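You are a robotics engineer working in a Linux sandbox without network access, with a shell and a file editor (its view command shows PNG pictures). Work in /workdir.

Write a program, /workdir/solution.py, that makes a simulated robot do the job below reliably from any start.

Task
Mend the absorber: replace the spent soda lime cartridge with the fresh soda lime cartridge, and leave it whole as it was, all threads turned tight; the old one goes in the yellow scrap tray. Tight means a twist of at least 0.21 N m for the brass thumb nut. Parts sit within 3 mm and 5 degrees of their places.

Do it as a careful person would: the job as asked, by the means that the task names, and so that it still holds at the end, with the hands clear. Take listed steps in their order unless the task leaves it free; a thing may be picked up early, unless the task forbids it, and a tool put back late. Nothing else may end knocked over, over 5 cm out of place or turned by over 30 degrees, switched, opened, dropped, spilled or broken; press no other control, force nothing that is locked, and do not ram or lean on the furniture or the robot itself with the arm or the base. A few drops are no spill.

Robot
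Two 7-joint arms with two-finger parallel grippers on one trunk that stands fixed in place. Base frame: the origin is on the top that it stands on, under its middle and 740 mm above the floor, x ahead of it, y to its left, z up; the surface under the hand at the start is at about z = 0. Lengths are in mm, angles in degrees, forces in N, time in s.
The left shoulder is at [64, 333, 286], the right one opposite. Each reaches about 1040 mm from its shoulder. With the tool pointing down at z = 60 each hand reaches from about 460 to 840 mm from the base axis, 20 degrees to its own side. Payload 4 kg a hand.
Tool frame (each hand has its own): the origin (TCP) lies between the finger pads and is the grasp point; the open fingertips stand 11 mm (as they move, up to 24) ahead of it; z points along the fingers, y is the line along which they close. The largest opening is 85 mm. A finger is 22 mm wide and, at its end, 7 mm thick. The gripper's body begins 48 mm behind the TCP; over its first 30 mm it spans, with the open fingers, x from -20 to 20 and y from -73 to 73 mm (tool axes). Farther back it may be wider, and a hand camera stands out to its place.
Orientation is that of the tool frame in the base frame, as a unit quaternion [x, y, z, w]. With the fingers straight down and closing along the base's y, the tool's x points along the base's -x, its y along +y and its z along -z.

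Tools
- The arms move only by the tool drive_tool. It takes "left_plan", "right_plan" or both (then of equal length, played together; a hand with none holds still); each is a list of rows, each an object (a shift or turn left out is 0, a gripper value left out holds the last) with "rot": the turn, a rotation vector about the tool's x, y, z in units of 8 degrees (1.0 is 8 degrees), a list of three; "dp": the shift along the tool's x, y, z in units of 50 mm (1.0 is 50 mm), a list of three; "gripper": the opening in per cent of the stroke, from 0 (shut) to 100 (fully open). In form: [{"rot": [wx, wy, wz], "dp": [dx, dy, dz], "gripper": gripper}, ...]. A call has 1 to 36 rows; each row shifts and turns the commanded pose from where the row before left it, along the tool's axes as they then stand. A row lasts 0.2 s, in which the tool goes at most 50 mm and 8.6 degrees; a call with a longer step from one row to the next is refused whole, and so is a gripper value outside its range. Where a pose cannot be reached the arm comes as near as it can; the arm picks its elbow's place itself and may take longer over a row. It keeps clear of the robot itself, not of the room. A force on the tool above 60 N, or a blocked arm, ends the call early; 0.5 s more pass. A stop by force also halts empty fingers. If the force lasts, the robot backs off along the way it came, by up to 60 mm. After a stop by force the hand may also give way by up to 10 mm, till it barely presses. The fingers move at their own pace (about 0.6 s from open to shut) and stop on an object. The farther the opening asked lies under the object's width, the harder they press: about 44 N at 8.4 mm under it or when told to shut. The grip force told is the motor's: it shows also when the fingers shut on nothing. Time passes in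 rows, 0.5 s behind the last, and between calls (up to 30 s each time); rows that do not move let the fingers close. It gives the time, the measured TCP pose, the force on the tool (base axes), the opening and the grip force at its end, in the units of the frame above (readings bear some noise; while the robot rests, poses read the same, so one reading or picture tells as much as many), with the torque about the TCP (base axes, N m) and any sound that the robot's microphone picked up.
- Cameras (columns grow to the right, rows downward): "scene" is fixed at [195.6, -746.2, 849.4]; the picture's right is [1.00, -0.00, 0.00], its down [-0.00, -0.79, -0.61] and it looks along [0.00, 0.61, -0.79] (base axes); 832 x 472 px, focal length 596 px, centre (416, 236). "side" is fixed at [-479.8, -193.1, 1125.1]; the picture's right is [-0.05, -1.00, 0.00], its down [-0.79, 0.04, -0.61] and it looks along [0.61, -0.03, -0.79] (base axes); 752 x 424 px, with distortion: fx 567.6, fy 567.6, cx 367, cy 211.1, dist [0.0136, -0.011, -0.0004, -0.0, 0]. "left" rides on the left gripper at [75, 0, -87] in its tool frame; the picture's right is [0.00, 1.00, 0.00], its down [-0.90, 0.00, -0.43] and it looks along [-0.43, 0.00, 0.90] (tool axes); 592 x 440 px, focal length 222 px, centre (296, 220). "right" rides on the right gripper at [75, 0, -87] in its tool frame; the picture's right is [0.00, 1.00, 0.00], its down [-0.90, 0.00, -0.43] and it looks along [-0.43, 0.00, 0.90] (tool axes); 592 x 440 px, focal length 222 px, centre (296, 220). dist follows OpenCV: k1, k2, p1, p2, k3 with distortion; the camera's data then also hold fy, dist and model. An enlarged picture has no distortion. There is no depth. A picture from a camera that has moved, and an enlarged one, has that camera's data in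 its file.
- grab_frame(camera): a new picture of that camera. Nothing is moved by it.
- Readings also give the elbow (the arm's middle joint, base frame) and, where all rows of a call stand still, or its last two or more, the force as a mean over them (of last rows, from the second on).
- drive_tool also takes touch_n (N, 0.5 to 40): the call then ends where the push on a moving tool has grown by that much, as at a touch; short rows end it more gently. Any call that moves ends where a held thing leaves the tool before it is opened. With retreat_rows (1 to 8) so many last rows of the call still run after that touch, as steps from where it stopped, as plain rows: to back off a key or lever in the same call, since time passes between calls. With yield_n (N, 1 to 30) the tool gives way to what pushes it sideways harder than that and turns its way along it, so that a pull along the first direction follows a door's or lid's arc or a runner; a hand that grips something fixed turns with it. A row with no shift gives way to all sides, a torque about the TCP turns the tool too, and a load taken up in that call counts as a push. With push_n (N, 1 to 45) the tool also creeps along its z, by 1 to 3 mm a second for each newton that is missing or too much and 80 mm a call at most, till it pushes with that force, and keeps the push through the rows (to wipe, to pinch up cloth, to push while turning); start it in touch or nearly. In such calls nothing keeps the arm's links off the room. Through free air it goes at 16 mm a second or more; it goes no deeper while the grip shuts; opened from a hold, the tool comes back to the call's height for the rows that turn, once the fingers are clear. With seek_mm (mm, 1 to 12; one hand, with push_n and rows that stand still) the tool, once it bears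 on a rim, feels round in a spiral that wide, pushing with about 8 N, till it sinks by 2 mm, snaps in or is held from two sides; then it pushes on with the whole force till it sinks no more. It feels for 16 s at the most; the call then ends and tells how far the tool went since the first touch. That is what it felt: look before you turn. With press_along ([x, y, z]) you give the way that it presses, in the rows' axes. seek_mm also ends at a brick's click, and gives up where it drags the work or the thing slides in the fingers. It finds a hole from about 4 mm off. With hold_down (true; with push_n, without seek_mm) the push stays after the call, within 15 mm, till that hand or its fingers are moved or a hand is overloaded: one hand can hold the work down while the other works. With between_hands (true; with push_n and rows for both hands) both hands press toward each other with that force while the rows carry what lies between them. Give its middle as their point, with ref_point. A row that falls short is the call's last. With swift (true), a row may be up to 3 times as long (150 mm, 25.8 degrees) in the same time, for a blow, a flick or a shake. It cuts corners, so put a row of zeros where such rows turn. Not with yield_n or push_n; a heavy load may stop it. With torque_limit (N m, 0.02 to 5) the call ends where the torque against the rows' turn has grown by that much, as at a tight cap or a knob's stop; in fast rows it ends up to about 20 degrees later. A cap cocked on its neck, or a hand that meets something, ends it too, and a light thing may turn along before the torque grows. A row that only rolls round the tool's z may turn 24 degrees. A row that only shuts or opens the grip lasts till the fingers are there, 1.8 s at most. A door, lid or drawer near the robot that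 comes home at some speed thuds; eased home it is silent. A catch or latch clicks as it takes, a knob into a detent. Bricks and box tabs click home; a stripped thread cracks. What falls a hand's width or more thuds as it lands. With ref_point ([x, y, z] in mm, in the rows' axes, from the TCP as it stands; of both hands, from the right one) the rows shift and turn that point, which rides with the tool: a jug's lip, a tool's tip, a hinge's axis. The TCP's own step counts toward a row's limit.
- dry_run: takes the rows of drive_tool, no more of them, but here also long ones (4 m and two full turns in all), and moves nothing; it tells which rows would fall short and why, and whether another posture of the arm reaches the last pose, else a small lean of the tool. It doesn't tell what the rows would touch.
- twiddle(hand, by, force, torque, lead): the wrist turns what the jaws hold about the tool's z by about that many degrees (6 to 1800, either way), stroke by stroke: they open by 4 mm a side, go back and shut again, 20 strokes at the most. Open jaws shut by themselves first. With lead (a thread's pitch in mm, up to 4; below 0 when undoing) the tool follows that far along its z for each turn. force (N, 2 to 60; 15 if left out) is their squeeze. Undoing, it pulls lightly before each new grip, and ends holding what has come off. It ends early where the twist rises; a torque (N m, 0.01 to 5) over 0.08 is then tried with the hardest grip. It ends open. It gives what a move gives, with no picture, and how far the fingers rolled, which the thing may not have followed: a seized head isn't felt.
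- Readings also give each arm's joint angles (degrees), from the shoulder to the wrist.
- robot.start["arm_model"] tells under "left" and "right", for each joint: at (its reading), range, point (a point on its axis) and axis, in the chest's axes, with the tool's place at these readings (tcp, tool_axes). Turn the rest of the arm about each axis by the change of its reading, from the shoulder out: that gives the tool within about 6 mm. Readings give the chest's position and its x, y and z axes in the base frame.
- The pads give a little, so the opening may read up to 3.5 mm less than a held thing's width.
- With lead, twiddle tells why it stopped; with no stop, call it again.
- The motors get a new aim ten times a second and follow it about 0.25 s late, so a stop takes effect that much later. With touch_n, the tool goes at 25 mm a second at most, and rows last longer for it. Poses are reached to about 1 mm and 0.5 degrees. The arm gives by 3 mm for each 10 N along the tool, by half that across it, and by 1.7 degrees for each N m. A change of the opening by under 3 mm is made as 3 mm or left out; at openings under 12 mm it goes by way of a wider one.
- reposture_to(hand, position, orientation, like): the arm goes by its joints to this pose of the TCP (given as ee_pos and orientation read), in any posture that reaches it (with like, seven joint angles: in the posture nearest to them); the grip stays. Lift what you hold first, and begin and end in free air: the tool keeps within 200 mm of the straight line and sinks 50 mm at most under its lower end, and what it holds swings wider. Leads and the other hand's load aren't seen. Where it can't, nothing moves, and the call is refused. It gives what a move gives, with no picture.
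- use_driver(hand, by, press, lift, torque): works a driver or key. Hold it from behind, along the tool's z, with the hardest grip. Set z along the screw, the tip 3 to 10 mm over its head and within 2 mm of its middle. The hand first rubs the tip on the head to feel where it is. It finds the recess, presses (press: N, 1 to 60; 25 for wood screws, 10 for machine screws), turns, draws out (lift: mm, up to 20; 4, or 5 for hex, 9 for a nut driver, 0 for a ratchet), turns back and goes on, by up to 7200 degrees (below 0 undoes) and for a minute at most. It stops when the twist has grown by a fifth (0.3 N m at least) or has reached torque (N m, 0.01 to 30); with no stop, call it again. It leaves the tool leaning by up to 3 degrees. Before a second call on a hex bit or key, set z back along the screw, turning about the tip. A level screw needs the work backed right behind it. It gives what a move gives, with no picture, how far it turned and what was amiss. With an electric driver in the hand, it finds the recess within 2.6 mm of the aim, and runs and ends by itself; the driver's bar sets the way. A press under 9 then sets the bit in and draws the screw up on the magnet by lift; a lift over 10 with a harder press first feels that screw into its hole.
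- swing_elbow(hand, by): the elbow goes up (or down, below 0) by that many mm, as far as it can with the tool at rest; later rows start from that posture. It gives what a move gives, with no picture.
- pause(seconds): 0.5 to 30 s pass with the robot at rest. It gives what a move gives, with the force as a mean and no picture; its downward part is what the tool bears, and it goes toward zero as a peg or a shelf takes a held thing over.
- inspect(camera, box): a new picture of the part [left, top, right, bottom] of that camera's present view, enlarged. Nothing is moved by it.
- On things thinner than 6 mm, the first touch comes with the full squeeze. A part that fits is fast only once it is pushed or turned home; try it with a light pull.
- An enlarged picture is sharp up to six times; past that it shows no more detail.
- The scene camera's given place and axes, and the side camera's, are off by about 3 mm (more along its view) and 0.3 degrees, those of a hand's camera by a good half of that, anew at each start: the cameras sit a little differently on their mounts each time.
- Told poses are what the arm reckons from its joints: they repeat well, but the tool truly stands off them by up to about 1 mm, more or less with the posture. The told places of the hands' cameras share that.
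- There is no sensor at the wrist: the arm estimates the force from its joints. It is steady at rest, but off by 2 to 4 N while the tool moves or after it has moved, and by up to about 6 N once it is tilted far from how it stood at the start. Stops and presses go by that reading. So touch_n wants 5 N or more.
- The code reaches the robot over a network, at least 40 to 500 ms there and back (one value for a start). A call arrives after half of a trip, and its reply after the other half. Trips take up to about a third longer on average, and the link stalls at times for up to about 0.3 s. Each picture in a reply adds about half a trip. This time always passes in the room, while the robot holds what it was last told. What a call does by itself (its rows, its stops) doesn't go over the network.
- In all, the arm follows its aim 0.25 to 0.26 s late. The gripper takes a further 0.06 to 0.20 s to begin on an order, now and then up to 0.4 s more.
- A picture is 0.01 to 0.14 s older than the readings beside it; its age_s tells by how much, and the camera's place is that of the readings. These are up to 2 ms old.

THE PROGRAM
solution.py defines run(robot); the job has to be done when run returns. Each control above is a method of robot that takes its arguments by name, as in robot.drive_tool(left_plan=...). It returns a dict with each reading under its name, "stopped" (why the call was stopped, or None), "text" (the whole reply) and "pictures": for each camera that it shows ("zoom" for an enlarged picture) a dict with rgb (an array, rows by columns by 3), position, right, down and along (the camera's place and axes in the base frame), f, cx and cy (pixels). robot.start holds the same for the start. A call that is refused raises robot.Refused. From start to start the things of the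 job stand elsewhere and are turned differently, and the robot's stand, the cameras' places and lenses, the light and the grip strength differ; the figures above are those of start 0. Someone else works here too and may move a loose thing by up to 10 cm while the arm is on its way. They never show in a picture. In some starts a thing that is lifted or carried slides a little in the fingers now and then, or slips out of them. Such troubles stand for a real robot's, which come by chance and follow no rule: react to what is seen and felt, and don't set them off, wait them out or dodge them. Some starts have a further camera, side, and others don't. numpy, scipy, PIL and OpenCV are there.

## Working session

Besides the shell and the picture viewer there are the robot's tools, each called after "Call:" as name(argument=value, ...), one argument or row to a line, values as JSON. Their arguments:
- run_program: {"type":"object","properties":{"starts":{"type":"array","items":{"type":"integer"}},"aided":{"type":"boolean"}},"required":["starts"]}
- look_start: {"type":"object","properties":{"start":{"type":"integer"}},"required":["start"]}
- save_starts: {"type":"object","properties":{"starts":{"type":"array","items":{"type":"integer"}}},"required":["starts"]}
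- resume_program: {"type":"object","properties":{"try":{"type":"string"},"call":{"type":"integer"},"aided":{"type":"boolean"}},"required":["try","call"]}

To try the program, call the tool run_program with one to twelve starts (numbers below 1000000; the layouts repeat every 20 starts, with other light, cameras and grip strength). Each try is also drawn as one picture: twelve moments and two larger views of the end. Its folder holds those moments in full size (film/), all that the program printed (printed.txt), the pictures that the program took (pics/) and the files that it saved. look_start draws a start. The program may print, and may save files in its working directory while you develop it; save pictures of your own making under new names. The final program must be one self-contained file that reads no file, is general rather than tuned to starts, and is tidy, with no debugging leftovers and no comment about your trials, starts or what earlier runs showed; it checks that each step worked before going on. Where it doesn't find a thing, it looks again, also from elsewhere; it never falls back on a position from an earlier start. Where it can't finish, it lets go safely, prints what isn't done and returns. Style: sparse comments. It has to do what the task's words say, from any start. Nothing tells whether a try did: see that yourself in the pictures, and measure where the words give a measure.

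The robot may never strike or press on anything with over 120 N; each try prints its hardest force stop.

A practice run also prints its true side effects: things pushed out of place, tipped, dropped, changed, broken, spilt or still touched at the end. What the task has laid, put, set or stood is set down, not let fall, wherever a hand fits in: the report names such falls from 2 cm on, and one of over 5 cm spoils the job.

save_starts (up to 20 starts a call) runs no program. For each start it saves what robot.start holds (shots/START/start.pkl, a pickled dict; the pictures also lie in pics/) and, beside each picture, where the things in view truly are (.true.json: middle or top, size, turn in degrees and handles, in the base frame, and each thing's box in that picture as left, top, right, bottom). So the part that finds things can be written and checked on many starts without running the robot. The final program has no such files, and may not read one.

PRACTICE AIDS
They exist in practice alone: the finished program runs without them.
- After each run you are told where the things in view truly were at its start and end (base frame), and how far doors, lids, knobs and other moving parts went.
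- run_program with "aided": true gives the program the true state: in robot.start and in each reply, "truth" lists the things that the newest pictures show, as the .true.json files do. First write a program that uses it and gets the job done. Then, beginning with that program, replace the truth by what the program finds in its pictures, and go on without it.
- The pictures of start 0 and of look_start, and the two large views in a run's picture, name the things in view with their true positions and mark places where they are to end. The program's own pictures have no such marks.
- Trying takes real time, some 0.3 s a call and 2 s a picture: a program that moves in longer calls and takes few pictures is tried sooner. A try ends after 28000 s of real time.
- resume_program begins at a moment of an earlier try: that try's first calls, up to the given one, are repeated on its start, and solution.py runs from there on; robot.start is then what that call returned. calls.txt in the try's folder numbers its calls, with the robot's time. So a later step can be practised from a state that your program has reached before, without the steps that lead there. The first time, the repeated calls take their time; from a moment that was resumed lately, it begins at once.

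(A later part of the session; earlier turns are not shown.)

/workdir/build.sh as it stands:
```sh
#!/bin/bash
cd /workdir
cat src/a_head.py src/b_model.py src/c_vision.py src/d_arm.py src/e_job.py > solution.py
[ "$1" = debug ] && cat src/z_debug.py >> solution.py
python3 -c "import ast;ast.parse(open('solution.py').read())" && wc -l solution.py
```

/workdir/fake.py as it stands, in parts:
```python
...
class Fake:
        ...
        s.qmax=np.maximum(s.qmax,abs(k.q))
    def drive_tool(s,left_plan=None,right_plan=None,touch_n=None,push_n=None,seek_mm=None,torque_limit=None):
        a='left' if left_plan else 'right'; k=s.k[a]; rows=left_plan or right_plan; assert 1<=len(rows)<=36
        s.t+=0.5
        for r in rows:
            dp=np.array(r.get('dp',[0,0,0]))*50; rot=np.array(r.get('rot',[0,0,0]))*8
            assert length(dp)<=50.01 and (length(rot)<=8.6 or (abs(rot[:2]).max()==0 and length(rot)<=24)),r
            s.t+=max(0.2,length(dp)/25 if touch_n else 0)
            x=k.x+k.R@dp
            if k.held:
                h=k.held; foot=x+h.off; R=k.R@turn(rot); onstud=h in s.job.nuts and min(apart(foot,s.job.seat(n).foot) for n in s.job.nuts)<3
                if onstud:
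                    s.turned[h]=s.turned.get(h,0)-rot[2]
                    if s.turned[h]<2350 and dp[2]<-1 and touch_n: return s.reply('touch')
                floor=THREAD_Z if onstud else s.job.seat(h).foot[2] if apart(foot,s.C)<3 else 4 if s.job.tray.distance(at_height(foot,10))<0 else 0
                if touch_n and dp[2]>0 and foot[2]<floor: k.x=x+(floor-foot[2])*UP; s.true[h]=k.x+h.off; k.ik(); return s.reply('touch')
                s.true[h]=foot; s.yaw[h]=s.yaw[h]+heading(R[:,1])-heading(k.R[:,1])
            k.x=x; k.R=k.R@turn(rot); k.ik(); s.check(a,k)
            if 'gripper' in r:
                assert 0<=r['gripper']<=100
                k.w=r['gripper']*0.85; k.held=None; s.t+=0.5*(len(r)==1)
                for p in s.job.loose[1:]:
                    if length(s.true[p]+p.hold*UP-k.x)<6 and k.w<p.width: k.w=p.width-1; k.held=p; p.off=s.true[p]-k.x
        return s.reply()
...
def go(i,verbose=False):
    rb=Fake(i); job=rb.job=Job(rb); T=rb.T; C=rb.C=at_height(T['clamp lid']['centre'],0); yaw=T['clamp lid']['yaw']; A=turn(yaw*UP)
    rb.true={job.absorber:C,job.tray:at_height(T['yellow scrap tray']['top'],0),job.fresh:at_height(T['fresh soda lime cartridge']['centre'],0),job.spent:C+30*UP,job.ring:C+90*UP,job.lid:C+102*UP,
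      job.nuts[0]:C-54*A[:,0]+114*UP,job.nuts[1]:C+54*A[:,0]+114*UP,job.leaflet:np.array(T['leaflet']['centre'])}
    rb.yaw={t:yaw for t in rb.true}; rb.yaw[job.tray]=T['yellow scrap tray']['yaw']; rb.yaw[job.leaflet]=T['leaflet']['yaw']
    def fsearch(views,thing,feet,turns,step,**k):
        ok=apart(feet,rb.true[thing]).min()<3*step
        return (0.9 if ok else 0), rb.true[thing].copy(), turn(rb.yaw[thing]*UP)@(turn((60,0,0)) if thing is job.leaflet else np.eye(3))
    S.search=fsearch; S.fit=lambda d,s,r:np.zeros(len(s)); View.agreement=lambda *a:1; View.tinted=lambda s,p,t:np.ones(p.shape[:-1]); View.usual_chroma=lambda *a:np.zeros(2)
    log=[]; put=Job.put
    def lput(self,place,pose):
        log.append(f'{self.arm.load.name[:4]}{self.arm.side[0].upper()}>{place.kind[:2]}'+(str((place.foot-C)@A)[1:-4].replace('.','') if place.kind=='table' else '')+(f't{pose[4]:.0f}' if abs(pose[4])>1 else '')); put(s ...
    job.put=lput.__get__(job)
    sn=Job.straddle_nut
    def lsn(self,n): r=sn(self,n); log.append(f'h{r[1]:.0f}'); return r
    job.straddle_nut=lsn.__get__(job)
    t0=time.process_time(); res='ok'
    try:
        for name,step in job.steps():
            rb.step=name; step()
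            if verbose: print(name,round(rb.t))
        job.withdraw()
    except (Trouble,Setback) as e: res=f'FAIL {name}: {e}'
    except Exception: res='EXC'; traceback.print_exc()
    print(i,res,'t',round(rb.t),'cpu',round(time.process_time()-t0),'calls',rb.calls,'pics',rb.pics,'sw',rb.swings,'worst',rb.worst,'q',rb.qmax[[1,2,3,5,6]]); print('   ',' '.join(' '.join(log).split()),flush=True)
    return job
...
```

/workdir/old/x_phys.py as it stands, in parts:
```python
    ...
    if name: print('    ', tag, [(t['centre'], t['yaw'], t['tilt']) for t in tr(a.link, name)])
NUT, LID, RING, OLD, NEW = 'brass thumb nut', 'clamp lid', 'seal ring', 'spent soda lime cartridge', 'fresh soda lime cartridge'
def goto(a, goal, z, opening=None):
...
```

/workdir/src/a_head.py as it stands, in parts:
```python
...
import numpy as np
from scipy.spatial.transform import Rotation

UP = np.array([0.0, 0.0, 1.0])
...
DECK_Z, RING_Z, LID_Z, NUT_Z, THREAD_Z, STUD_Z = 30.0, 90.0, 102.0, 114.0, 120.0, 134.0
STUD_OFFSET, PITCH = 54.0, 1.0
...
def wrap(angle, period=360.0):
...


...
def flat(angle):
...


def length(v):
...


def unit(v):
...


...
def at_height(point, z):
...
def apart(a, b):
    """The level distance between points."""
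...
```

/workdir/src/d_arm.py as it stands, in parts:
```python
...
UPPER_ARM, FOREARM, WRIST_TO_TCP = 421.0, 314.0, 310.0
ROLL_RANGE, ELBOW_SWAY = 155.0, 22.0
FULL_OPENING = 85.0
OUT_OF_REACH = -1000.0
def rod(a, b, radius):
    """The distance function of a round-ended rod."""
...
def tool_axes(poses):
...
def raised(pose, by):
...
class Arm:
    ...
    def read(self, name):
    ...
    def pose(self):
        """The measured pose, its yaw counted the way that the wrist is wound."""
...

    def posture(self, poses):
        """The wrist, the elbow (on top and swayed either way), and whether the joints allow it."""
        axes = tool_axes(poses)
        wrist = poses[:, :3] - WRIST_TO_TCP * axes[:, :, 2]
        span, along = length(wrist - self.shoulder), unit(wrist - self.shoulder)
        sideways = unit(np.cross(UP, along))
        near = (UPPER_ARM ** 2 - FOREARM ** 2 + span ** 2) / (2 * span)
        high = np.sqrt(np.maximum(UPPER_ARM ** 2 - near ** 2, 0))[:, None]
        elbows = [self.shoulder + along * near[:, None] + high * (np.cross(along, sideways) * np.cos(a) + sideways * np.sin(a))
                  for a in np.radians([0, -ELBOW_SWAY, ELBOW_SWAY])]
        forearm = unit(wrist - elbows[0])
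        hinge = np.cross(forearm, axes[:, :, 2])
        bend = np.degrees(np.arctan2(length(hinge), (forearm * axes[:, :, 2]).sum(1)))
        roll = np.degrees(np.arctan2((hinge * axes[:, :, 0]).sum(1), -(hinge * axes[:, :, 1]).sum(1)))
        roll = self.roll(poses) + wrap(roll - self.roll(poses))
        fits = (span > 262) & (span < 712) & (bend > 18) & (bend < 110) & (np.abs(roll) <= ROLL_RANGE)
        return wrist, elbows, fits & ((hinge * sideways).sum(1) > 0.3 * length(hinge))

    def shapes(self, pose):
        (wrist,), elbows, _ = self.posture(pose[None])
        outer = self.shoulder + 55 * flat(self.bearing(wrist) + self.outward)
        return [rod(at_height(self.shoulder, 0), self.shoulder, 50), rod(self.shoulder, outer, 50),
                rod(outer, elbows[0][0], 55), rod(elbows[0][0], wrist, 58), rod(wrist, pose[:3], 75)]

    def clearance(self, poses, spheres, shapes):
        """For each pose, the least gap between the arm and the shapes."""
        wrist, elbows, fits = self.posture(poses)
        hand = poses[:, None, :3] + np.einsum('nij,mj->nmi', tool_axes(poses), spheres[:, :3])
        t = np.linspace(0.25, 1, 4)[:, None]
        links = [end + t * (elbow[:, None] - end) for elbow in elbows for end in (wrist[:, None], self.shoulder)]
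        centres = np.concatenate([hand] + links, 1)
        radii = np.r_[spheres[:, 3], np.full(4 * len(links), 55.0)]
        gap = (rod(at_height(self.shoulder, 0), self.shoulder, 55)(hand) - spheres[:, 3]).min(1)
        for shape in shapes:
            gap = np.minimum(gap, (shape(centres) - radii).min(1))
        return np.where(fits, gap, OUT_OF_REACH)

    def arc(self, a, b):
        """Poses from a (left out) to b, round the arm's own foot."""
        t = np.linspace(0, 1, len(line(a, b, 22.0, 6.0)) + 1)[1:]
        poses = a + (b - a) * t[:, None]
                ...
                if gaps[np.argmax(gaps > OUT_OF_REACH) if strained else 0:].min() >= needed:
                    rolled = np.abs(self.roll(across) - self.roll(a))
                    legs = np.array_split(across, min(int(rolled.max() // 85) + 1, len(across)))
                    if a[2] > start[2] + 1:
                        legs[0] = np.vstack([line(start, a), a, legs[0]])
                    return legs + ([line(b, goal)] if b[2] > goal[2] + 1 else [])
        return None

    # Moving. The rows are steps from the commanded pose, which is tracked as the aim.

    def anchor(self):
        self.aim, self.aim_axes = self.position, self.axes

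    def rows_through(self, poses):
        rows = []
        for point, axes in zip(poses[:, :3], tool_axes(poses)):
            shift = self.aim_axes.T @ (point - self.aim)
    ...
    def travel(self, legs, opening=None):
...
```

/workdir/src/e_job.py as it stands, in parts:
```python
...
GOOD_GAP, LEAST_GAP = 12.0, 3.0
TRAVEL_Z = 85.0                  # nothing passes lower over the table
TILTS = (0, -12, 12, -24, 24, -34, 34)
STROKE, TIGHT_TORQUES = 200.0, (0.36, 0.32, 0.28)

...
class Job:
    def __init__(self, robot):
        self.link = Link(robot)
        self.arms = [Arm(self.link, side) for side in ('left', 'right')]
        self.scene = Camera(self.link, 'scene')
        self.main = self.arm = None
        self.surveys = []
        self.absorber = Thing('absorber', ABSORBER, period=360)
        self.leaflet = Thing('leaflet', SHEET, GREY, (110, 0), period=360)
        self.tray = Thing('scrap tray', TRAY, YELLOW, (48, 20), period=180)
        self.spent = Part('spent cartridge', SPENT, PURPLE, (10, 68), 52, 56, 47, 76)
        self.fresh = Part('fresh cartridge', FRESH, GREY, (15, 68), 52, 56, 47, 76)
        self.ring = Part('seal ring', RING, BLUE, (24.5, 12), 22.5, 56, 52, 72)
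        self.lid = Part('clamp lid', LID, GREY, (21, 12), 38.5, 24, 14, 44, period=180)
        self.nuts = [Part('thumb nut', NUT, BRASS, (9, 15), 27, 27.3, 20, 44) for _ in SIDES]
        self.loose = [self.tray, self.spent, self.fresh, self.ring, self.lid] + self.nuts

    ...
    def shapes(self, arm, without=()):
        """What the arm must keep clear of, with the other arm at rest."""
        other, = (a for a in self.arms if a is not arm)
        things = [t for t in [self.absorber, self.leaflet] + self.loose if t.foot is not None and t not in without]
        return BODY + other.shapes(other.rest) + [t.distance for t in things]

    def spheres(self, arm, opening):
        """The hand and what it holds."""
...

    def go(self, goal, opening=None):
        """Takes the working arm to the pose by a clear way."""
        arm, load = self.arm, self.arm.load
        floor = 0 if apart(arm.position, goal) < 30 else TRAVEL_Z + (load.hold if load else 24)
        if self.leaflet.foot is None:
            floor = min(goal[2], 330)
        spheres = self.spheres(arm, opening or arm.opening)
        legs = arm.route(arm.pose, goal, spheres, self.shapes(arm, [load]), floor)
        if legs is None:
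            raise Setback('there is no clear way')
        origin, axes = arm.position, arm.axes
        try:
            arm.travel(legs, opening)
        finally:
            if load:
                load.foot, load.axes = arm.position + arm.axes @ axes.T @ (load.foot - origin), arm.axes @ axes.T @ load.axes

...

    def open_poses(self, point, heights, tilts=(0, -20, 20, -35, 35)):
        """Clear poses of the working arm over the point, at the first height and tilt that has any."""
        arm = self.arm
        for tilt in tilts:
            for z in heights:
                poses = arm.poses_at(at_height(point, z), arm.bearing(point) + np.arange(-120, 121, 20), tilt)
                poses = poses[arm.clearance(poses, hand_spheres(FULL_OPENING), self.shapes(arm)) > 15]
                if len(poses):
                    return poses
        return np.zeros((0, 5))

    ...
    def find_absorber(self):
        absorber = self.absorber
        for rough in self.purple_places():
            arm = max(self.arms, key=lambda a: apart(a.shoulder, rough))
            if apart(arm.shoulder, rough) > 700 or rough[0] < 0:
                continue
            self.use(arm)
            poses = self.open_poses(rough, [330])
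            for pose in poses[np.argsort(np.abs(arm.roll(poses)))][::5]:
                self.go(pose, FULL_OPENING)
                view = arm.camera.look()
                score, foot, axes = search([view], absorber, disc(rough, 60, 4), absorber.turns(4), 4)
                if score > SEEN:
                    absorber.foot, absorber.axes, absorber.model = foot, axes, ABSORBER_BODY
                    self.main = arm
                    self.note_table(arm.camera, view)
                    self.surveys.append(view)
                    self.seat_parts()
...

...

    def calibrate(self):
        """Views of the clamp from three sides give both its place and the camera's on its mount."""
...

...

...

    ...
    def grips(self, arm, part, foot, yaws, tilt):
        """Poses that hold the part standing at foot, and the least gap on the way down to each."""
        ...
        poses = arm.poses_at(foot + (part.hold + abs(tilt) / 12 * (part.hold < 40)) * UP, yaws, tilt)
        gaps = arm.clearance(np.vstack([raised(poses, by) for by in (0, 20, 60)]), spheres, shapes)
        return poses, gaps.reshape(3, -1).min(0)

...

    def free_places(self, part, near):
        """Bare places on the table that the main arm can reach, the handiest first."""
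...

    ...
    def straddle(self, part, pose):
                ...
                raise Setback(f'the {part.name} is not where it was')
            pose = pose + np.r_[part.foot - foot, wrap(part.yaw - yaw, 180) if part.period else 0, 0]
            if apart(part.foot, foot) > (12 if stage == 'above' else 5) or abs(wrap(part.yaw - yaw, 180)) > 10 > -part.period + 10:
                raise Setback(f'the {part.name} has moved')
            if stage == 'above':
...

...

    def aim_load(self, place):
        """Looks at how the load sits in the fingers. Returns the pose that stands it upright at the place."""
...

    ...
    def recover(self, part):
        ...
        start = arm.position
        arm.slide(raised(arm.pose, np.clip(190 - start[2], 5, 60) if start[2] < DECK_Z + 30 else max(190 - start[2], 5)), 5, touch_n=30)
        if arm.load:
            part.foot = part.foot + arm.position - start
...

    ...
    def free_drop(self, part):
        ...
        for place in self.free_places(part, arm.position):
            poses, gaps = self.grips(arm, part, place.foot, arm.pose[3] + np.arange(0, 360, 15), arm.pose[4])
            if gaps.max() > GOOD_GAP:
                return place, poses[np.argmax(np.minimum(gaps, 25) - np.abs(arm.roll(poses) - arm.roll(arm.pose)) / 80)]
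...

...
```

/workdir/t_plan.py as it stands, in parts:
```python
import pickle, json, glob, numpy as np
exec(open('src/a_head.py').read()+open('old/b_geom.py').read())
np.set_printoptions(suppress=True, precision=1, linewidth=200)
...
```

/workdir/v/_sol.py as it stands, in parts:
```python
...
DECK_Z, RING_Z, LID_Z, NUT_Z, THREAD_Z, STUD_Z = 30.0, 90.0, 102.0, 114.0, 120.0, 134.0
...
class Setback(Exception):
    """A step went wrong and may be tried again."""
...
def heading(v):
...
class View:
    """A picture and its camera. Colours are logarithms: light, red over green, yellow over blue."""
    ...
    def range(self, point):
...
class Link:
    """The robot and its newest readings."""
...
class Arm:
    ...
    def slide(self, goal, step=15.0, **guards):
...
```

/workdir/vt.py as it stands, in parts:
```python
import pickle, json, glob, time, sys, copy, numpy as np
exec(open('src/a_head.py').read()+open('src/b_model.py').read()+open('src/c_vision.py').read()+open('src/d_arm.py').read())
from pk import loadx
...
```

```bash
cd /workdir && python3 - <<'EOF'
s=open('src/d_arm.py').read()
a=s.index('    def posture'); b=s.index('    # Moving. The rows')
s=s[:a]+'''    def posture(self, poses):
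        """The wrist, the elbow (on top and swayed either way), and the play left in the joints."""
        axes = tool_axes(poses)
        wrist = poses[:, :3] - WRIST_TO_TCP * axes[:, :, 2]
        span, along = length(wrist - self.shoulder), unit(wrist - self.shoulder)
        sideways = unit(np.cross(UP, along))
        near = (UPPER_ARM ** 2 - FOREARM ** 2 + span ** 2) / (2 * span)
        high = np.sqrt(np.maximum(UPPER_ARM ** 2 - near ** 2, 0))[:, None]
        outs = [np.cross(along, sideways) * np.cos(a) + sideways * np.sin(a) for a in np.radians([0, -ELBOW_SWAY, ELBOW_SWAY])]
        elbows = [self.shoulder + along * near[:, None] + high * out for out in outs]
        forearm = unit(wrist - elbows[0])
        hinge = np.cross(forearm, axes[:, :, 2])
        bend = np.degrees(np.arctan2(length(hinge), (forearm * axes[:, :, 2]).sum(1)))
        roll = np.degrees(np.arctan2((hinge * axes[:, :, 0]).sum(1), -(hinge * axes[:, :, 1]).sum(1)))
        roll = self.roll(poses) + wrap(roll - self.roll(poses))
        play = np.min([span - 275, 712 - span, 2 * (bend - 22), 2 * (106 - bend), 2 * (ROLL_RANGE - np.abs(roll)),
                       100 * ((unit(hinge) * sideways).sum(1) - 0.4)], 0)
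        return wrist, elbows, play

    def shapes(self, pose):
        (wrist,), elbows, _ = self.posture(pose[None])
        outer = self.shoulder + 55 * flat(self.bearing(wrist) + self.outward)
        return [rod(at_height(self.shoulder, 0), self.shoulder, 50), rod(self.shoulder, outer, 50),
                rod(outer, elbows[0][0], 55), rod(elbows[0][0], wrist, 58), rod(wrist, pose[:3], 75)]

    def margins(self, poses, spheres, shapes):
        """For each pose, the least gap between the arm and the shapes, and the play left in the joints."""
        wrist, elbows, play = self.posture(poses)
        hand = poses[:, None, :3] + np.einsum('nij,mj->nmi', tool_axes(poses), spheres[:, :3])
        t = np.linspace(0.25, 1, 4)[:, None]
        links = [end + t * (elbow[:, None] - end) for elbow in elbows for end in (wrist[:, None], self.shoulder)]
        centres = np.concatenate([hand] + links, 1)
        radii = np.r_[spheres[:, 3], np.full(4 * len(links), 55.0)]
        gap = (rod(at_height(self.shoulder, 0), self.shoulder, 55)(hand) - spheres[:, 3]).min(1)
        for shape in shapes:
            gap = np.minimum(gap, (shape(centres) - radii).min(1))
        return np.c_[gap, play]

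    def clearance(self, poses, spheres, shapes):
        gap, play = self.margins(poses, spheres, shapes).T
        return np.where(play > 0, gap, OUT_OF_REACH)

    def polar(self, poses):
        """Poses as (bearing, radius, z, roll, tilt) round the arm's own foot."""
        return np.stack([self.bearing(poses), apart(poses, self.shoulder), poses[..., 2], self.roll(poses), poses[..., 4]], -1)

    def cartesian(self, polar):
        bearing, radius, z, roll, tilt = polar.T
        return np.c_[(self.shoulder + radius[:, None] * flat(bearing))[:, :2], z, bearing + roll, tilt]

    def arc(self, a, b, step):
        """Poses from polar a (left out) to polar b, about a step apart."""
        d = b - a
        far = max(np.hypot(np.radians(d[0]) * max(a[1], b[1]), length(d[1:3])), 4.5 * np.hypot(d[0] + d[3], d[4]))
        return self.cartesian(a + d * np.linspace(0, 1, int(far // step) + 2)[1:, None])

    def route(self, start, goal, spheres, shapes, floor):
        """The legs of a short clear way that only goes straight up or down below the floor. None if there is none."""
        ends = self.margins(np.array([start, goal]), spheres, shapes)
        if ends[1, 0] < 0:
            return None
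        needed = np.minimum((15, -8), ends.min(0) - 2)
        a, b = self.polar(start), self.polar(goal)
        columns = [[end + (0, 0, by, 0, 0) for by in np.unique(np.r_[0, max(floor - end[2], 0) + np.arange(0, 250, 30)])]
                   for end in (a, b)]
        chance = np.random.default_rng(0).uniform
        vias = a + chance(0, 1, (150, 5)) * (b - a) + chance(-1, 1, (150, 5)) * (10, 0, 0, 40, 0)
        vias[:, 1:3] = chance((300, max(floor, 140)), (680, 430), (150, 2))
        nodes = np.vstack(columns + [vias])
        column = np.repeat([0, 1, 2], [len(columns[0]), len(columns[1]), len(vias)])
        high, last = nodes[:, 2] > floor - 0.5, len(columns[0])
        usable = (self.margins(self.cartesian(nodes), spheres, shapes) >= needed).all(1)
        linked = (high & high[:, None] | (column == column[:, None]) & (column < 2)) & usable & usable[:, None]
        cost = np.where(linked, 30 + length((nodes[:, None] - nodes) * (8, 1, 1, 2, 3)), np.inf)
        checked = set()
        while len(checked) < 300:
            total, before = dijkstra(cost, indices=0, return_predecessors=True)
            if np.isinf(total[last]):
                break
            path = [last]
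            while path[0]:
                path.insert(0, before[path[0]])
            edges = list(zip(path, path[1:]))
            if checked.issuperset(edges):
                poses = np.vstack([self.arc(nodes[i], nodes[j], 35) for i, j in edges])
                rolled = np.cumsum(np.abs(np.diff(self.roll(np.vstack([start, poses])))))
                return np.split(poses, np.flatnonzero(np.diff(rolled // LEG_ROLL)) + 1)
            for i, j in set(edges) - checked:
                checked.add((i, j))
                if (self.margins(self.arc(nodes[i], nodes[j], 12), spheres, shapes) < needed).any():
                    cost[i, j] = cost[j, i] = np.inf
        return None

'''+s[b:]
s=s.replace("ROLL_RANGE, ELBOW_SWAY = 155.0, 22.0","ROLL_RANGE, ELBOW_SWAY, LEG_ROLL = 152.0, 22.0, 70.0")
open('src/d_arm.py','w').write(s)
s=open('src/a_head.py').read()
s=s.replace("from scipy.spatial","from scipy.sparse.csgraph import dijkstra\nfrom scipy.spatial")
open('src/a_head.py','w').write(s)
s=open('src/e_job.py').read()
a=s.index("        gaps = arm.clearance(np.vstack([raised(poses, by) for by in (0, 20, 60)])"); b=s.index('    def free_places')
s=s[:a]+'''        top = STUD_Z + 12 if apart(foot, self.absorber.foot) < STUD_OFFSET + 6 else TRAVEL_Z
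        gaps = [arm.clearance(raised(poses, by), spheres, shapes) for by in (0, 20, 45, top - foot[2])]
        return poses, np.min(gaps, 0)

    def plan(self, part, source, target):
        """The (gap, arm, pose to take, pose to put) that best brings the part from source to target."""
        best = -np.inf, OUT_OF_REACH, None, None, None
        upright = target.kind == 'seat' or (source.kind == 'seat' and part is not self.spent)
        steps = np.arange(0, 360, part.period or 15)
        for arm in self.arms if target.kind != 'seat' and part not in self.nuts else [self.main]:
            for tilt in (0,) if upright else TILTS:
                takes, take_gaps = self.grips(arm, part, source.foot, source.yaw + steps, tilt)
                puts, put_gaps = self.grips(arm, part, target.foot, target.yaw + steps, tilt)
                gaps = np.minimum(np.minimum(take_gaps[:, None], put_gaps), 25)
                first, second = arm.roll(takes)[:, None], arm.roll(puts)
                rolling = np.abs(first - arm.roll(arm.pose)) + np.abs(second - first) + np.abs(first) + np.abs(second)
                worth = (gaps + np.minimum(take_gaps[:, None] + put_gaps, 60) / 5
                         - rolling / 80 - abs(tilt) / 6 - 8 * (arm is not self.main))
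                i, j = np.unravel_index(worth.argmax(), worth.shape)
                if worth[i, j] > best[0]:
                    best = worth[i, j], gaps[i, j], arm, takes[i], puts[j]
        return best[1:]

'''+s[b:]
s=s.replace("""            poses, gaps = self.grips(arm, part, place.foot, arm.pose[3] + np.arange(0, 360, 15), arm.pose[4])
""","""            yaws = arm.pose[3] + place.yaw - part.yaw + np.arange(0, 360, part.period or 15)
            poses, gaps = self.grips(arm, part, place.foot, yaws, arm.pose[4])
""")
open('src/e_job.py','w').write(s)
EOF
cat > fall.sh <<'EOF'
#!/bin/bash
cd /workdir
(timeout 560 python3 fake.py 0 1 2 3 4 5 6 7 8 9 > v/f1.txt 2>&1 &) ; sleep 2; timeout 560 python3 fake.py 10 11 12 13 14 15 16 17 18 19 > v/f2.txt 2>&1; while pgrep -f fake.py >/dev/null; do sleep 1; done; cat v/f1.txt v/f2.txt | uniq -c | sed 's/^ *1 //; s/thumL>se h100 thumL>se h100//; s/h100 //g; s/seal.>se clam.>se//'
EOF
chmod +x fall.sh; ./fall.sh
```

```text
0 ok t 795 cpu 14 calls 308 pics 58 sw 4 worst (36, 'base', 'left', 'take off the lid') q [ 67.  60. 121.  94. 147.]
    thumL>ta-153 -25 thumL>ta127 153 clamL>ta 89 -115 sealL>ta-13 165 spenL>trt12 fresL>ta-153 76 t-12 fresL>se  
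1 ok t 822 cpu 15 calls 319 pics 58 sw 9 worst (48, 'base', 'left', 'take off the secon') q [ 61.  52. 135.  94. 166.]
    thumL>ta 13 -115 thumL>ta 89 -115 clamL>ta 178 -127 sealL>ta -0 178 spenL>tr fresL>ta -0 178 t-12 fresL>se  
2 ok t 780 cpu 14 calls 295 pics 54 sw 3 worst (31, 'base', 'left', 'take off the secon') q [ 66.  57. 121. 105. 140.]
    thumL>ta -90 -108 thumL>ta 72 -108 clamL>ta-180 -36 sealL>ta-180 108 spenL>trt12 fresL>se  
3 ok t 820 cpu 16 calls 316 pics 58 sw 10 worst (39, 'base', 'left', 'take off the lid') q [ 63.  42. 123.  98. 155.]
    thumL>ta -0 178 thumL>ta165 140 clamL>ta 178 -102 sealL>ta 76 178 spenL>tr fresL>ta -0 178 t12 fresL>se  
4 ok t 814 cpu 15 calls 309 pics 58 sw 4 worst (49, 'base', 'left', 'take off the secon') q [ 55.  50. 138.  97. 159.]
    thumL>ta -38 -115 thumL>ta 64 -115 clamL>ta-13 191 sealL>ta165 140 spenR>tr fresL>ta-89 191 t-12 fresL>se  
5 ok t 781 cpu 13 calls 297 pics 54 sw 3 worst (39, 'base', 'left', 'tighten the first ') q [ 64.  49. 113. 102. 136.]
    thumL>ta 76 -127 thumL>ta153 102 clamL>ta229 76 sealL>ta127 153 spenL>trt12 fresL>se  
6 ok t 776 cpu 12 calls 295 pics 54 sw 5 worst (39, 'base', 'left', 'seat the fresh car') q [ 71.  43. 125.  97. 155.]
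    thumL>ta-140 -89 thumL>ta 64 -115 clamL>ta-153 76 sealL>ta 153 -102 spenL>trt12 fresL>se  
7 ok t 826 cpu 15 calls 315 pics 58 sw 9 worst (71, 'base', 'left', 'take off the secon') q [ 68.  40. 121.  98. 137.]
    thumL>ta -54 -108 thumL>ta 18 -108 clamL>ta-198 54 sealL>ta-144 -126 spenL>ta -18 -180 spenL>trt24 fresL>se  
      8 spent cartridge: the other arm finds no way to its rest
8 FAIL put the spent cartridge in the tray: the spent cartridge could not be brought to its place t 414 cpu 16 calls 164 pics 31 sw 9 worst (40, 'up', 'left', 'take off the secon') q [ 63.  41. 123.  97. 151.]
    thumL>ta -0 -108 thumL>ta 72 -108 clamL>ta-180 72 sealL>ta180 -18
9 ok t 795 cpu 14 calls 295 pics 54 sw 4 worst (55, 'base', 'left', 'take off the secon') q [ 60.  51. 135. 106. 144.]
    thumL>ta -64 -115 thumL>ta 38 -115 clamL>ta-140 -89 sealL>ta153 153 spenR>trt-12 fresL>se  
      8 spent cartridge: the other arm finds no way to its rest
10 FAIL put the spent cartridge in the tray: the spent cartridge could not be brought to its place t 385 cpu 15 calls 153 pics 31 sw 1 worst (36, 'base', 'left', 'take off the secon') q [ 70.  43. 118. 101. 137.]
    thumL>ta-153 -51 thumL>ta 38 -115 clamL>ta-165 115 sealL>ta153 127
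11 ok t 868 cpu 15 calls 328 pics 58 sw 13 worst (37, 'up', 'right', 'tighten the first ') q [ 67.  77. 138. 103. 156.]
    thumR>ta 76 -127 thumR>ta153 -51 clamR>ta140 191 sealR>ta -13 -115 spenL>tr fresR>ta 38 -115 t-12 fresR>se  thumR>se thumR>se h100
      3 there is no clear way
12 FAIL find the absorber, the tray and the fresh cartridge: there is no clear way t 4 cpu 0 calls 1 pics 0 sw 0 worst (221, 'head', 'right', 'find the absorber,') q [  7.  58.  93.  92. 148.]
    
13 ok t 826 cpu 16 calls 328 pics 62 sw 3 worst (59, 'up', 'left', 'put the seal ring ') q [ 69.  36. 121. 103. 142.]
    h80 thumL>ta-153 127 thumL>ta127 153 clamL>ta-13 165 sealL>ta178 76 spenL>ta204 178 spenL>trt24 fresL>ta-153 127 t-12 fresL>se  thumL>se h80 thumL>se h100
14 ok t 815 cpu 16 calls 314 pics 58 sw 8 worst (48, 'base', 'left', 'take off the secon') q [ 65.  61. 137.  97. 150.]
    thumL>ta 13 -115 thumL>ta 89 -115 clamL>ta178 102 sealL>ta140 -64 spenL>tr fresL>ta -13 -115 t-12 fresL>se  
15 ok t 812 cpu 16 calls 315 pics 58 sw 6 worst (48, 'base', 'left', 'take off the secon') q [ 59.  51. 133.  93. 156.]
    thumL>ta 13 -115 thumL>ta 89 -115 clamL>ta 178 -102 sealL>ta115 165 spenL>tr fresL>ta -0 178 t-12 fresL>se  
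16 ok t 806 cpu 16 calls 312 pics 58 sw 6 worst (48, 'base', 'left', 'take off the secon') q [ 56.  52. 136.  94. 154.]
    thumL>ta 13 -115 thumL>ta 89 -115 clamL>ta153 153 sealL>ta -0 178 spenL>tr fresL>ta -0 178 t-12 fresL>se  
17 ok t 845 cpu 15 calls 313 pics 54 sw 13 worst (71, 'base', 'left', 'take off the secon') q [ 50.  61. 135. 105. 148.]
    thumL>ta -54 -108 thumL>ta 18 -108 clamL>ta-180 90 sealL>ta-270 144 spenR>trt-12 fresL>se  
      8 spent cartridge: the other arm finds no way to its rest
18 FAIL put the spent cartridge in the tray: the spent cartridge could not be brought to its place t 407 cpu 16 calls 162 pics 31 sw 9 worst (55, 'base', 'left', 'take off the secon') q [ 64.  67. 105. 103. 143.]
    thumL>ta -64 -115 thumL>ta 38 -115 clamL>ta-140 -89 sealL>ta178 102
19 ok t 832 cpu 16 calls 309 pics 54 sw 11 worst (38, 'up', 'right', 'tighten the first ') q [ 62.  77. 138. 100. 155.]
    thumR>ta 76 -127 thumR>ta153 -51 clamR>ta -51 -127 sealR>ta178 25 spenL>tr fresR>se  thumR>se thumR>se h100
```

```bash
cd /workdir && cat > t2.py <<'EOF'
from fake import *
import sys
rt=Arm.route; n=[0]
def route(self,start,goal,spheres,shapes,floor):
    r=rt(self,start,goal,spheres,shapes,floor)
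    if r is None and n[0]<1:
        n[0]+=1
        print('NOROUTE',self.side,start,goal,'polar',self.polar(start),self.polar(goal),'floor',floor,'ends',self.margins(np.array([start,goal]),spheres,shapes).ravel(),len(spheres))
        for p in (start,goal):
          P=np.array([raised(p,b) for b in range(0,330,30)]); print('   ',self.margins(P,spheres,shapes).T.ravel(),[int(np.argmin([self.margins(p[None],spheres,[s])[0,0] for s in shapes])) for p in P])
    return r
Arm.route=route
for i in sys.argv[1:]: n[0]=0; go(int(i))
EOF
python3 t2.py 8 10 12 18 2>&1 | grep  -A2 NOROUTE
```

```text
NOROUTE left [ 195. -310.   54.  -45.   -0.] [ 60. 630. 400. -40.   0.] polar [-78. 654.  54.  33.  -0.] [  90.  300.  400. -130.    0.] floor 330 ends [ 28.  53. 204.  31.] 49
    [ 28.  28.  28.  28.  28.  28.  30.  34.  30.  26.  22.  53.  49.  44.  37.  29.  19.   9.  -3. -15. -29. -43.] [3, 3, 3, 3, 3, 3, 3, 5, 5, 5, 6]
    [ 204.  206.  210.  217.  227.  241.  260.  288.  303.  314.  314.   31.   20.    9.   -2.  -14.  -27.  -41.  -57.  -82. -101. -103.] [2, 2, 2, 2, 2, 2, 2, 2, 1, 1, 1]
--
NOROUTE left [ 440. -242.   54.  -75.    0.] [ 60. 630. 400. -40.   0.] polar [-56. 687.  54. -19.   0.] [  90.  300.  400. -130.    0.] floor 330 ends [ 29.  21. 181.  31.] 49
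    [ 29.  45.  57.  69.  78.  79.  75.  77.  83.  89.  96.  21.  17.  11.   5.  -3. -12. -22. -33. -45. -58. -72.] [13, 8, 9, 9, 9, 9, 9, 9, 9, 9, 9]
    [ 181.  182.  183.  186.  188.  191.  196.  201.  211.  219.  221.   31.   20.    9.   -3.  -14.  -27.  -41.  -57.  -82. -101. -103.] [9, 9, 9, 9, 9, 9, 9, 9, 9, 9, 9]
--
NOROUTE left [ 537.  -86.  277. -180.   -0.] [ 225. -131.  330.  -70.    0.] polar [ -41.  633.  277. -139.   -0.] [-70. 489. 330.   0.   0.] floor 330.0 ends [239.  11. 137.  42.] 49
    [ 239.  241.  244.  246.  247.  248.  248.  249.  250.  250.  251.   11.   -2.  -17.  -32.  -48.  -65.  -83. -101. -121. -140. -161.] [1, 1, 1, 1, 1, 1, 1, 1, 1, 1, 1]
    [ 137.  131.  128.  129.  128.  125.  119.  114.  114.  117.  124.   42.   31.   20.    8.   -5.  -20.  -41.  -66.  -69.  -81. -105.] [6, 6, 6, 6, 5, 5, 6, 6, 6, 6, 6]
--
NOROUTE left [ 441. -207.   54.  -60.   -0.] [ 60. 630. 400. -40.   0.] polar [-55. 658.  54.  -5.  -0.] [  90.  300.  400. -130.    0.] floor 330 ends [ 29.  49. 204.  31.] 49
    [ 29.  58.  70.  84.  98. 112. 126. 140. 155. 170. 184.  49.  45.  39.  32.  24.  15.   5.  -7. -19. -33. -47.] [13, 9, 9, 9, 9, 9, 9, 9, 9, 9, 9]
    [ 204.  206.  211.  218.  228.  241.  260.  289.  300.  306.  307.   31.   20.    9.   -3.  -14.  -27.  -41.  -57.  -82. -101. -103.] [2, 2, 2, 2, 2, 2, 2, 2, 9, 9, 9]
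```

```bash
cd /workdir && python3 - <<'EOF'
s=open('src/d_arm.py').read()
s=s.replace('''        """The legs of a short clear way that only goes straight up or down below the floor. None if there is none."""''','''        """The legs of a short clear way that rises to the floor before it goes across. None if there is none."""''')
s=s.replace('''        columns = [[end + (0, 0, by, 0, 0) for by in np.unique(np.r_[0, max(floor - end[2], 0) + np.arange(0, 250, 30)])]
                   for end in (a, b)]
''','''        columns = [[end + (0, 0, by, 0, 0) for by in np.r_[0, (floor - end[2]) % 25 + np.arange(0, 300, 25)]] for end in (a, b)]
''')
s=s.replace('''        high, last = nodes[:, 2] > floor - 0.5, len(columns[0])
        usable = (self.margins(self.cartesian(nodes), spheres, shapes) >= needed).all(1)
        linked = (high & high[:, None] | (column == column[:, None]) & (column < 2)) & usable & usable[:, None]
        cost = np.where(linked, 30 + length((nodes[:, None] - nodes) * (8, 1, 1, 2, 3)), np.inf)
        checked = set()
''','''        usable = (self.margins(self.cartesian(nodes), spheres, shapes) >= needed).all(1)
        low = np.maximum(floor - np.minimum(nodes[:, 2], nodes[:, 2, None]), 0) * (column != column[:, None])
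        cost = (30 + length((nodes[:, None] - nodes) * (8, 1, 1, 2, 3))) * (1 + low / 4)
        cost[~usable], cost[:, ~usable] = np.inf, np.inf
        checked, last = set(), len(columns[0])
''')
open('src/d_arm.py','w').write(s)
s=open('src/e_job.py').read()
s=s.replace('''        """What the arm must keep clear of, with the other arm at rest."""''','''        """What the arm must keep clear of; the working arm will have made way."""''')
s=s.replace("other.shapes(other.rest) + [t.distance","other.shapes(other.rest if other is self.arm else other.pose) + [t.distance")
a=s.index("    def go(self"); b=s.index("    def open_poses")
s=s[:a]+'''    def go(self, goal, opening=None, arm=None):
        """Takes the working arm to the pose by a clear way."""
        arm = arm or self.arm
        load = arm.load
        floor = 0 if apart(arm.position, goal) < 30 else TRAVEL_Z + (load.hold if load else 24)
        if self.leaflet.foot is None:
            floor = min(goal[2], LOOKOUT_Z)
        spheres = self.spheres(arm, opening or arm.opening)
        legs = arm.route(arm.pose, goal, spheres, self.shapes(arm, [load]), floor)
        if legs is None:
            raise Setback('there is no clear way')
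        origin, axes = arm.position, arm.axes
        try:
            arm.travel(legs, opening)
        finally:
            if load:
                moved = arm.axes @ axes.T
                load.foot, load.axes = arm.position + moved @ (load.foot - origin), moved @ load.axes

    def use(self, arm):
        """Makes this the working arm and puts the other to rest."""
        other, = (a for a in self.arms if a is not arm)
        if apart(other.position, other.rest) > 20:
            self.go(other.rest, arm=other)
        self.arm = arm

'''+s[b:]
s=s.replace("self.open_poses(rough, [330])","self.open_poses(rough, [LOOKOUT_Z])")
s=s.replace("TRAVEL_Z = 85.0                  # nothing passes lower over the table\n","TRAVEL_Z = 85.0                  # nothing passes lower over the table\nLOOKOUT_Z = 330.0                # clears the leaflet wherever it stands\n")
open('src/e_job.py','w').write(s)
EOF
./fall.sh | grep -v "^    thum"
```

```text
0 ok t 796 cpu 14 calls 309 pics 58 sw 5 worst (36, 'base', 'left', 'take off the lid') q [ 68.  60. 121.  94. 147.]
1 ok t 822 cpu 15 calls 319 pics 58 sw 9 worst (33, 'up', 'left', 'take off the lid') q [ 61.  51. 135.  94. 166.]
2 ok t 780 cpu 14 calls 295 pics 54 sw 3 worst (31, 'base', 'left', 'take off the secon') q [ 66.  57. 121. 105. 140.]
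3 ok t 820 cpu 17 calls 316 pics 58 sw 10 worst (39, 'base', 'left', 'take off the lid') q [ 63.  42. 123.  98. 155.]
spent cartridge: there is no clear way
4 ok t 816 cpu 21 calls 312 pics 59 sw 4 worst (49, 'base', 'left', 'tighten the second') q [ 55.  56. 138.  96. 159.]
5 ok t 781 cpu 13 calls 297 pics 54 sw 3 worst (39, 'base', 'left', 'tighten the first ') q [ 64.  49. 113. 102. 136.]
6 ok t 777 cpu 13 calls 295 pics 54 sw 5 worst (39, 'base', 'left', 'seat the fresh car') q [ 71.  43. 125.  99. 155.]
7 ok t 825 cpu 16 calls 315 pics 58 sw 9 worst (71, 'base', 'left', 'take off the secon') q [ 68.  40. 121.  98. 137.]
8 ok t 852 cpu 16 calls 322 pics 58 sw 11 worst (41, 'up', 'left', 'take off the lid') q [ 63.  55. 135.  97. 151.]
spent cartridge: there is no clear way
9 ok t 797 cpu 23 calls 298 pics 55 sw 4 worst (55, 'base', 'left', 'tighten the second') q [ 60.  54. 135. 100. 144.]
      2 spent cartridge: there is no clear way
10 ok t 801 cpu 28 calls 298 pics 56 sw 2 worst (36, 'base', 'left', 'tighten the second') q [ 70.  48. 138. 106. 137.]
11 ok t 856 cpu 18 calls 324 pics 58 sw 10 worst (38, 'up', 'right', 'take off the first') q [ 67.  59. 138.  94. 156.]
12 ok t 807 cpu 16 calls 306 pics 58 sw 6 worst (45, 'base', 'left', 'tighten the second') q [ 65.  58. 138. 103. 148.]
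13 ok t 826 cpu 15 calls 328 pics 62 sw 3 worst (59, 'up', 'left', 'put the seal ring ') q [ 69.  36. 121. 103. 143.]
    h80 thumL>ta-153 127 thumL>ta127 153 clamL>ta-13 165 sealL>ta178 76 spenL>ta204 178 spenL>trt24 fresL>ta-153 127 t-12 fresL>se  thumL>se h80 thumL>se h100
14 ok t 812 cpu 14 calls 313 pics 58 sw 7 worst (48, 'base', 'left', 'take off the secon') q [ 65.  61. 137.  97. 151.]
15 ok t 812 cpu 16 calls 315 pics 58 sw 6 worst (48, 'base', 'left', 'take off the secon') q [ 59.  51. 133.  93. 156.]
16 ok t 805 cpu 16 calls 312 pics 58 sw 6 worst (48, 'base', 'left', 'take off the secon') q [ 56.  51. 136.  94. 154.]
17 ok t 840 cpu 15 calls 312 pics 54 sw 12 worst (71, 'base', 'left', 'take off the secon') q [ 50.  61. 135. 105. 148.]
spent cartridge: there is no clear way
18 ok t 835 cpu 24 calls 319 pics 59 sw 10 worst (55, 'base', 'left', 'take off the secon') q [ 64.  67. 135. 103. 143.]
19 ok t 835 cpu 17 calls 311 pics 54 sw 13 worst (38, 'up', 'right', 'take off the first') q [ 62.  67. 138. 100. 155.]
```

```bash
cd /workdir && python3 t2.py 4 9 10 18 2>&1 | grep  -A2 NOROUTE
```

```text
NOROUTE left [ 423. -136.   54.  -45.   -0.] [ 60. 630. 400. -40.   0.] polar [-52. 591.  54.   7.  -0.] [  90.  300.  400. -130.    0.] floor 109.0 ends [ 29.  60. 204.  31.] 49
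    [ 29.  58.  73.  88. 103. 118. 133. 148. 163. 178. 193.  60.  60.  60.  60.  60.  60.  52.  42.  32.  20.   7.] [13, 9, 9, 9, 9, 9, 9, 9, 9, 9, 9]
    [ 204.  206.  211.  218.  228.  241.  260.  289.  304.  314.  314.   31.   20.    9.   -3.  -14.  -27.  -41.  -57.  -82. -101. -103.] [2, 2, 2, 2, 2, 2, 2, 2, 1, 1, 1]
--
NOROUTE left [ 459. -153.   54.  -60.    0.] [ 60. 630. 400. -40.   0.] polar [-50. 626.  54. -10.   0.] [  90.  300.  400. -130.    0.] floor 109.0 ends [ 29.  60. 204.  31.] 49
    [ 29.  56.  71.  90. 105. 120. 135. 150. 165. 178. 176.  60.  60.  60.  60.  55.  45.  34.  22.   9.  -5. -20.] [13, 8, 8, 9, 9, 9, 9, 9, 9, 9, 9]
    [ 204.  206.  210.  217.  227.  241.  249.  254.  261.  267.  268.   31.   20.    9.   -3.  -14.  -27.  -41.  -57.  -82. -101. -103.] [2, 2, 2, 2, 2, 2, 9, 9, 9, 9, 9]
--
NOROUTE left [ 440. -242.   54.  -75.   -0.] [ 60. 630. 400. -40.   0.] polar [-56. 687.  54. -19.  -0.] [  90.  300.  400. -130.    0.] floor 109.0 ends [ 29.  21. 181.  31.] 49
    [ 29.  45.  57.  69.  78.  79.  75.  77.  83.  89.  96.  21.  17.  11.   5.  -3. -12. -22. -33. -45. -58. -72.] [13, 8, 9, 9, 9, 9, 9, 9, 9, 9, 9]
    [ 181.  182.  183.  186.  188.  191.  196.  201.  211.  219.  221.   31.   20.    9.   -3.  -14.  -27.  -41.  -57.  -82. -101. -103.] [9, 9, 9, 9, 9, 9, 9, 9, 9, 9, 9]
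--
NOROUTE left [ 441. -207.   54.  -60.   -0.] [ 60. 630. 400. -40.   0.] polar [-55. 658.  54.  -5.  -0.] [  90.  300.  400. -130.    0.] floor 109.0 ends [ 29.  49. 204.  31.] 49
    [ 29.  58.  70.  84.  98. 112. 126. 140. 155. 170. 184.  49.  45.  39.  32.  24.  15.   5.  -7. -19. -33. -47.] [13, 9, 9, 9, 9, 9, 9, 9, 9, 9, 9]
    [ 204.  206.  211.  218.  228.  241.  260.  289.  300.  306.  307.   31.   20.    9.   -3.  -14.  -27.  -41.  -57.  -82. -101. -103.] [2, 2, 2, 2, 2, 2, 2, 2, 9, 9, 9]
```

```bash
cd /workdir && python3 - <<'EOF'
s=open('src/d_arm.py').read()
s=s.replace('''                    cost[i, j] = cost[j, i] = np.inf
''','''                    cost[i, j] = np.inf
                    cost[i] += 40
                    cost[:, j] += 40
''')
open('src/d_arm.py','w').write(s)
EOF
./fall.sh | grep -v "^    thum" | cut -c1-100
```

```text
0 ok t 796 cpu 14 calls 309 pics 58 sw 5 worst (36, 'base', 'left', 'take off the lid') q [ 68.  60.
1 ok t 823 cpu 16 calls 319 pics 58 sw 9 worst (48, 'base', 'left', 'take off the secon') q [ 61.  5
2 ok t 784 cpu 15 calls 296 pics 54 sw 4 worst (31, 'base', 'left', 'take off the secon') q [ 66.  5
3 ok t 823 cpu 17 calls 317 pics 58 sw 10 worst (39, 'base', 'left', 'take off the lid') q [ 63.  42
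4 ok t 813 cpu 17 calls 309 pics 58 sw 4 worst (49, 'base', 'left', 'take off the secon') q [ 55.  5
5 ok t 782 cpu 14 calls 297 pics 54 sw 3 worst (39, 'base', 'left', 'tighten the first ') q [ 64.  4
6 ok t 777 cpu 13 calls 295 pics 54 sw 5 worst (39, 'base', 'left', 'seat the fresh car') q [ 71.  4
7 ok t 836 cpu 17 calls 319 pics 58 sw 13 worst (56, 'base', 'left', 'put the spent cart') q [ 68.  
8 ok t 854 cpu 16 calls 322 pics 58 sw 11 worst (41, 'up', 'left', 'take off the lid') q [ 63.  55. 
9 ok t 794 cpu 14 calls 295 pics 54 sw 4 worst (55, 'base', 'left', 'tighten the second') q [ 60.  5
10 ok t 791 cpu 17 calls 292 pics 54 sw 2 worst (36, 'base', 'left', 'tighten the second') q [ 70.  
11 ok t 864 cpu 16 calls 327 pics 58 sw 12 worst (37, 'up', 'right', 'take off the secon') q [ 67.  
12 ok t 814 cpu 17 calls 309 pics 58 sw 9 worst (45, 'base', 'left', 'tighten the second') q [ 65.  
13 ok t 828 cpu 18 calls 328 pics 62 sw 3 worst (61, 'up', 'left', 'put the spent cart') q [ 69.  36
    h80 thumL>ta-153 127 thumL>ta127 153 clamL>ta-13 165 sealL>ta178 76 spenL>ta204 178 spenL>trt24 
14 ok t 814 cpu 17 calls 313 pics 58 sw 7 worst (48, 'base', 'left', 'take off the secon') q [ 65.  
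15 ok t 813 cpu 16 calls 315 pics 58 sw 6 worst (48, 'base', 'left', 'take off the secon') q [ 59.  
16 ok t 807 cpu 16 calls 312 pics 58 sw 6 worst (48, 'base', 'left', 'take off the secon') q [ 56.  
17 ok t 842 cpu 15 calls 313 pics 54 sw 12 worst (71, 'base', 'left', 'take off the secon') q [ 51. 
18 ok t 832 cpu 16 calls 316 pics 58 sw 10 worst (55, 'base', 'left', 'take off the secon') q [ 64. 
19 ok t 832 cpu 15 calls 309 pics 54 sw 11 worst (37, 'up', 'right', 'take off the secon') q [ 62.  
```

```bash
cd /workdir && python3 - <<'EOF'
s=open('src/e_job.py').read()
s=s.replace('''            pose = pose + np.r_[part.foot - foot, wrap(part.yaw - yaw, 180) if part.period else 0, 0]
            if apart(part.foot, foot) > (12 if stage == 'above' else 5) or abs(wrap(part.yaw - yaw, 180)) > 10 > -part.period + 10:
''','''            turned = wrap(part.yaw - yaw, part.period) if part.period else 0
            pose = pose + np.r_[part.foot - foot, turned, 0]
            if apart(part.foot, foot) > (12 if stage == 'above' else 5) or abs(turned) > 10:
''')
s=s.replace('''        arm.slide(raised(arm.pose, np.clip(190 - start[2], 5, 60) if start[2] < DECK_Z + 30 else max(190 - start[2], 5)), 5, touch_n=30)
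''','''        clear_z = (STUD_Z + 12 if apart(start, self.absorber.foot) < 90 else 40) + part.hold
        arm.slide(raised(arm.pose, max(clear_z - start[2], 0)), 5, touch_n=30)
''')
open('src/e_job.py','w').write(s)
EOF
cat > src/z_debug.py <<'EOF'


# ---- DEBUG
import pickle as _pk, time as _tm, traceback as _tb
np.set_printoptions(suppress=True, precision=1, linewidth=250, floatmode='fixed')
_log = open('log.txt', 'w'); _S = dict(n=0, pic=0, truth=[], job=None, k=0)
def _L(*a): print(*a, file=_log, flush=True)
_call = Link.call
def _dcall(self, name, **k):
    r = _call(self, name, **k); _S['n'] += 1
    if r.get('truth'): _S['truth'] = r['truth']
    side = 'right' if 'right_plan' in k or k.get('hand') == 'right' or k.get('camera') == 'right' else 'left'
    rows = k.get(side + '_plan'); g = [round(x['gripper'] * .85) for x in rows or [] if 'gripper' in x]
    opts = {a: (round(b, 2) if isinstance(b, float) else b) for a, b in k.items() if a not in ('left_plan', 'right_plan', 'box', 'hand')}
    job = _S['job']
    if name == 'inspect': _L(f"#{_S['n']} t{r['t']:.0f} inspect {k['camera']}"); return r
    arm = [a for a in job.arms if a.side == side][0]
    _L(f"#{_S['n']} t{r['t']:.0f} {name[:5]} {side[0]} n{len(rows or [])} g{g} {opts or ''} -> {arm.pose} w{arm.opening:.1f} F{arm.read('wrist_force')} Mz{arm.read('moment')[2]:.2f} q3 {arm.read('joint angles')[2]:.0f}", (r['stopped'] or '')[:70])
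    if name != 'drive_tool' or 'push_n' in k: _L('   TEXT', r['text'].split('\nt:')[0][:420].replace('\n', ' | '))
    return r
Link.call = _dcall
_NAMES = {'thumb nut': 'brass thumb nut', 'clamp lid': 'clamp lid', 'seal ring': 'seal ring', 'spent cartridge': 'spent soda lime cartridge', 'fresh cartridge': 'fresh soda lime cartridge', 'scrap tray': 'scrap tray', 'leaflet': 'leaflet', 'absorber': 'clamp lid'}
_search = search
def search(views, thing, feet, turns, step, **f):
    t0 = _tm.process_time(); r = _search(views, thing, feet, turns, step, **f); _S['k'] += 1
    ts = [t for t in _S['truth'] if t['name'] == _NAMES[thing.name] and 'centre' in t]; tr = ''
    if ts:
        t = min(ts, key=lambda t: apart(t['centre'], r[1])); tr = f"true {t['centre'][:2]} z{t['foot_top_z'][0]} yaw{t['yaw']} tilt{t['tilt']}"
    _L(f"   S{_S['k']} {thing.name} v{len(views)} score {r[0]:.2f} {r[1]} yaw{heading(r[2][:, 0]):.1f} lean{np.degrees(np.arccos(min(r[2][2, 2], 1))):.1f} cpu{_tm.process_time() - t0:.1f} {tr}")
    _pk.dump(dict(pics=[v.raw for v in views] if len(views) == 1 else [v.tag for v in views], shifts=[v.shift for v in views], table=views[0].table, name=thing.name, feet=np.float32(feet) if len(feet) < 3000 else None,
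                  turns=turns, step=step, f=f, r=r, truth=_S['truth']), open(f"s{_S['k']:03d}.pkl", 'wb'))
    return r
_vinit = View.__init__
def _dv(self, picture, shift=0.0, table=None):
    _vinit(self, picture, shift, table); self.shift = shift; self.tag = _S['n']
    self.raw = dict(picture); self.raw['rgb'] = cv2.imencode('.png', picture['rgb'])[1]
View.__init__ = _dv
def _wrap(name):
    f = getattr(Job, name)
    def g(self, *a, **k):
        _S['job'] = self
        _L(f'> {name}', *[x.name if isinstance(x, Thing) else f'{x.kind}{x.foot}' if isinstance(x, Place) else x for x in a if not callable(x)])
        try: r = f(self, *a, **k)
        except Setback as e: _L(f'! {name}: {e}'); raise
        if name == 'calibrate': _L('  cal', self.absorber.foot, self.absorber.yaw, self.main.camera.shift, self.main.camera.table * 100)
        if name in ('aim_load', 'lower'): _L('  =', r)
        return r
    setattr(Job, name, g)
for _n in 'find_absorber calibrate hunt take put aim_load lower recover screw unscrew withdraw'.split(): _wrap(_n)
_run = run
def run(robot):
    try: _run(robot)
    except Exception: _tb.print_exc(); _L(_tb.format_exc()); raise
    finally: _L('END'); print('cpu', round(_tm.process_time()))
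_print = print
def print(*a, **k):
    if 'file' in k: return _print(*a, **k)
    _print('PRINT', *a, file=_log, flush=True)
    if a and a[0] != 'done:': _print(*a)
EOF
./build.sh debug && python3 fake.py 5
```

```text
1331 solution.py
5 ok t 782 cpu 13 calls 297 pics 54 sw 3 worst (39, 'base', 'left', 'tighten the first ') q [ 64.  49. 113. 102. 136.]
    h100 thumL>ta 76 -127 h100 thumL>ta153 102 clamL>ta229 76 sealL>ta127 153 spenL>trt12 fresL>se sealL>se clamL>se thumL>se h100 thumL>se h100
```

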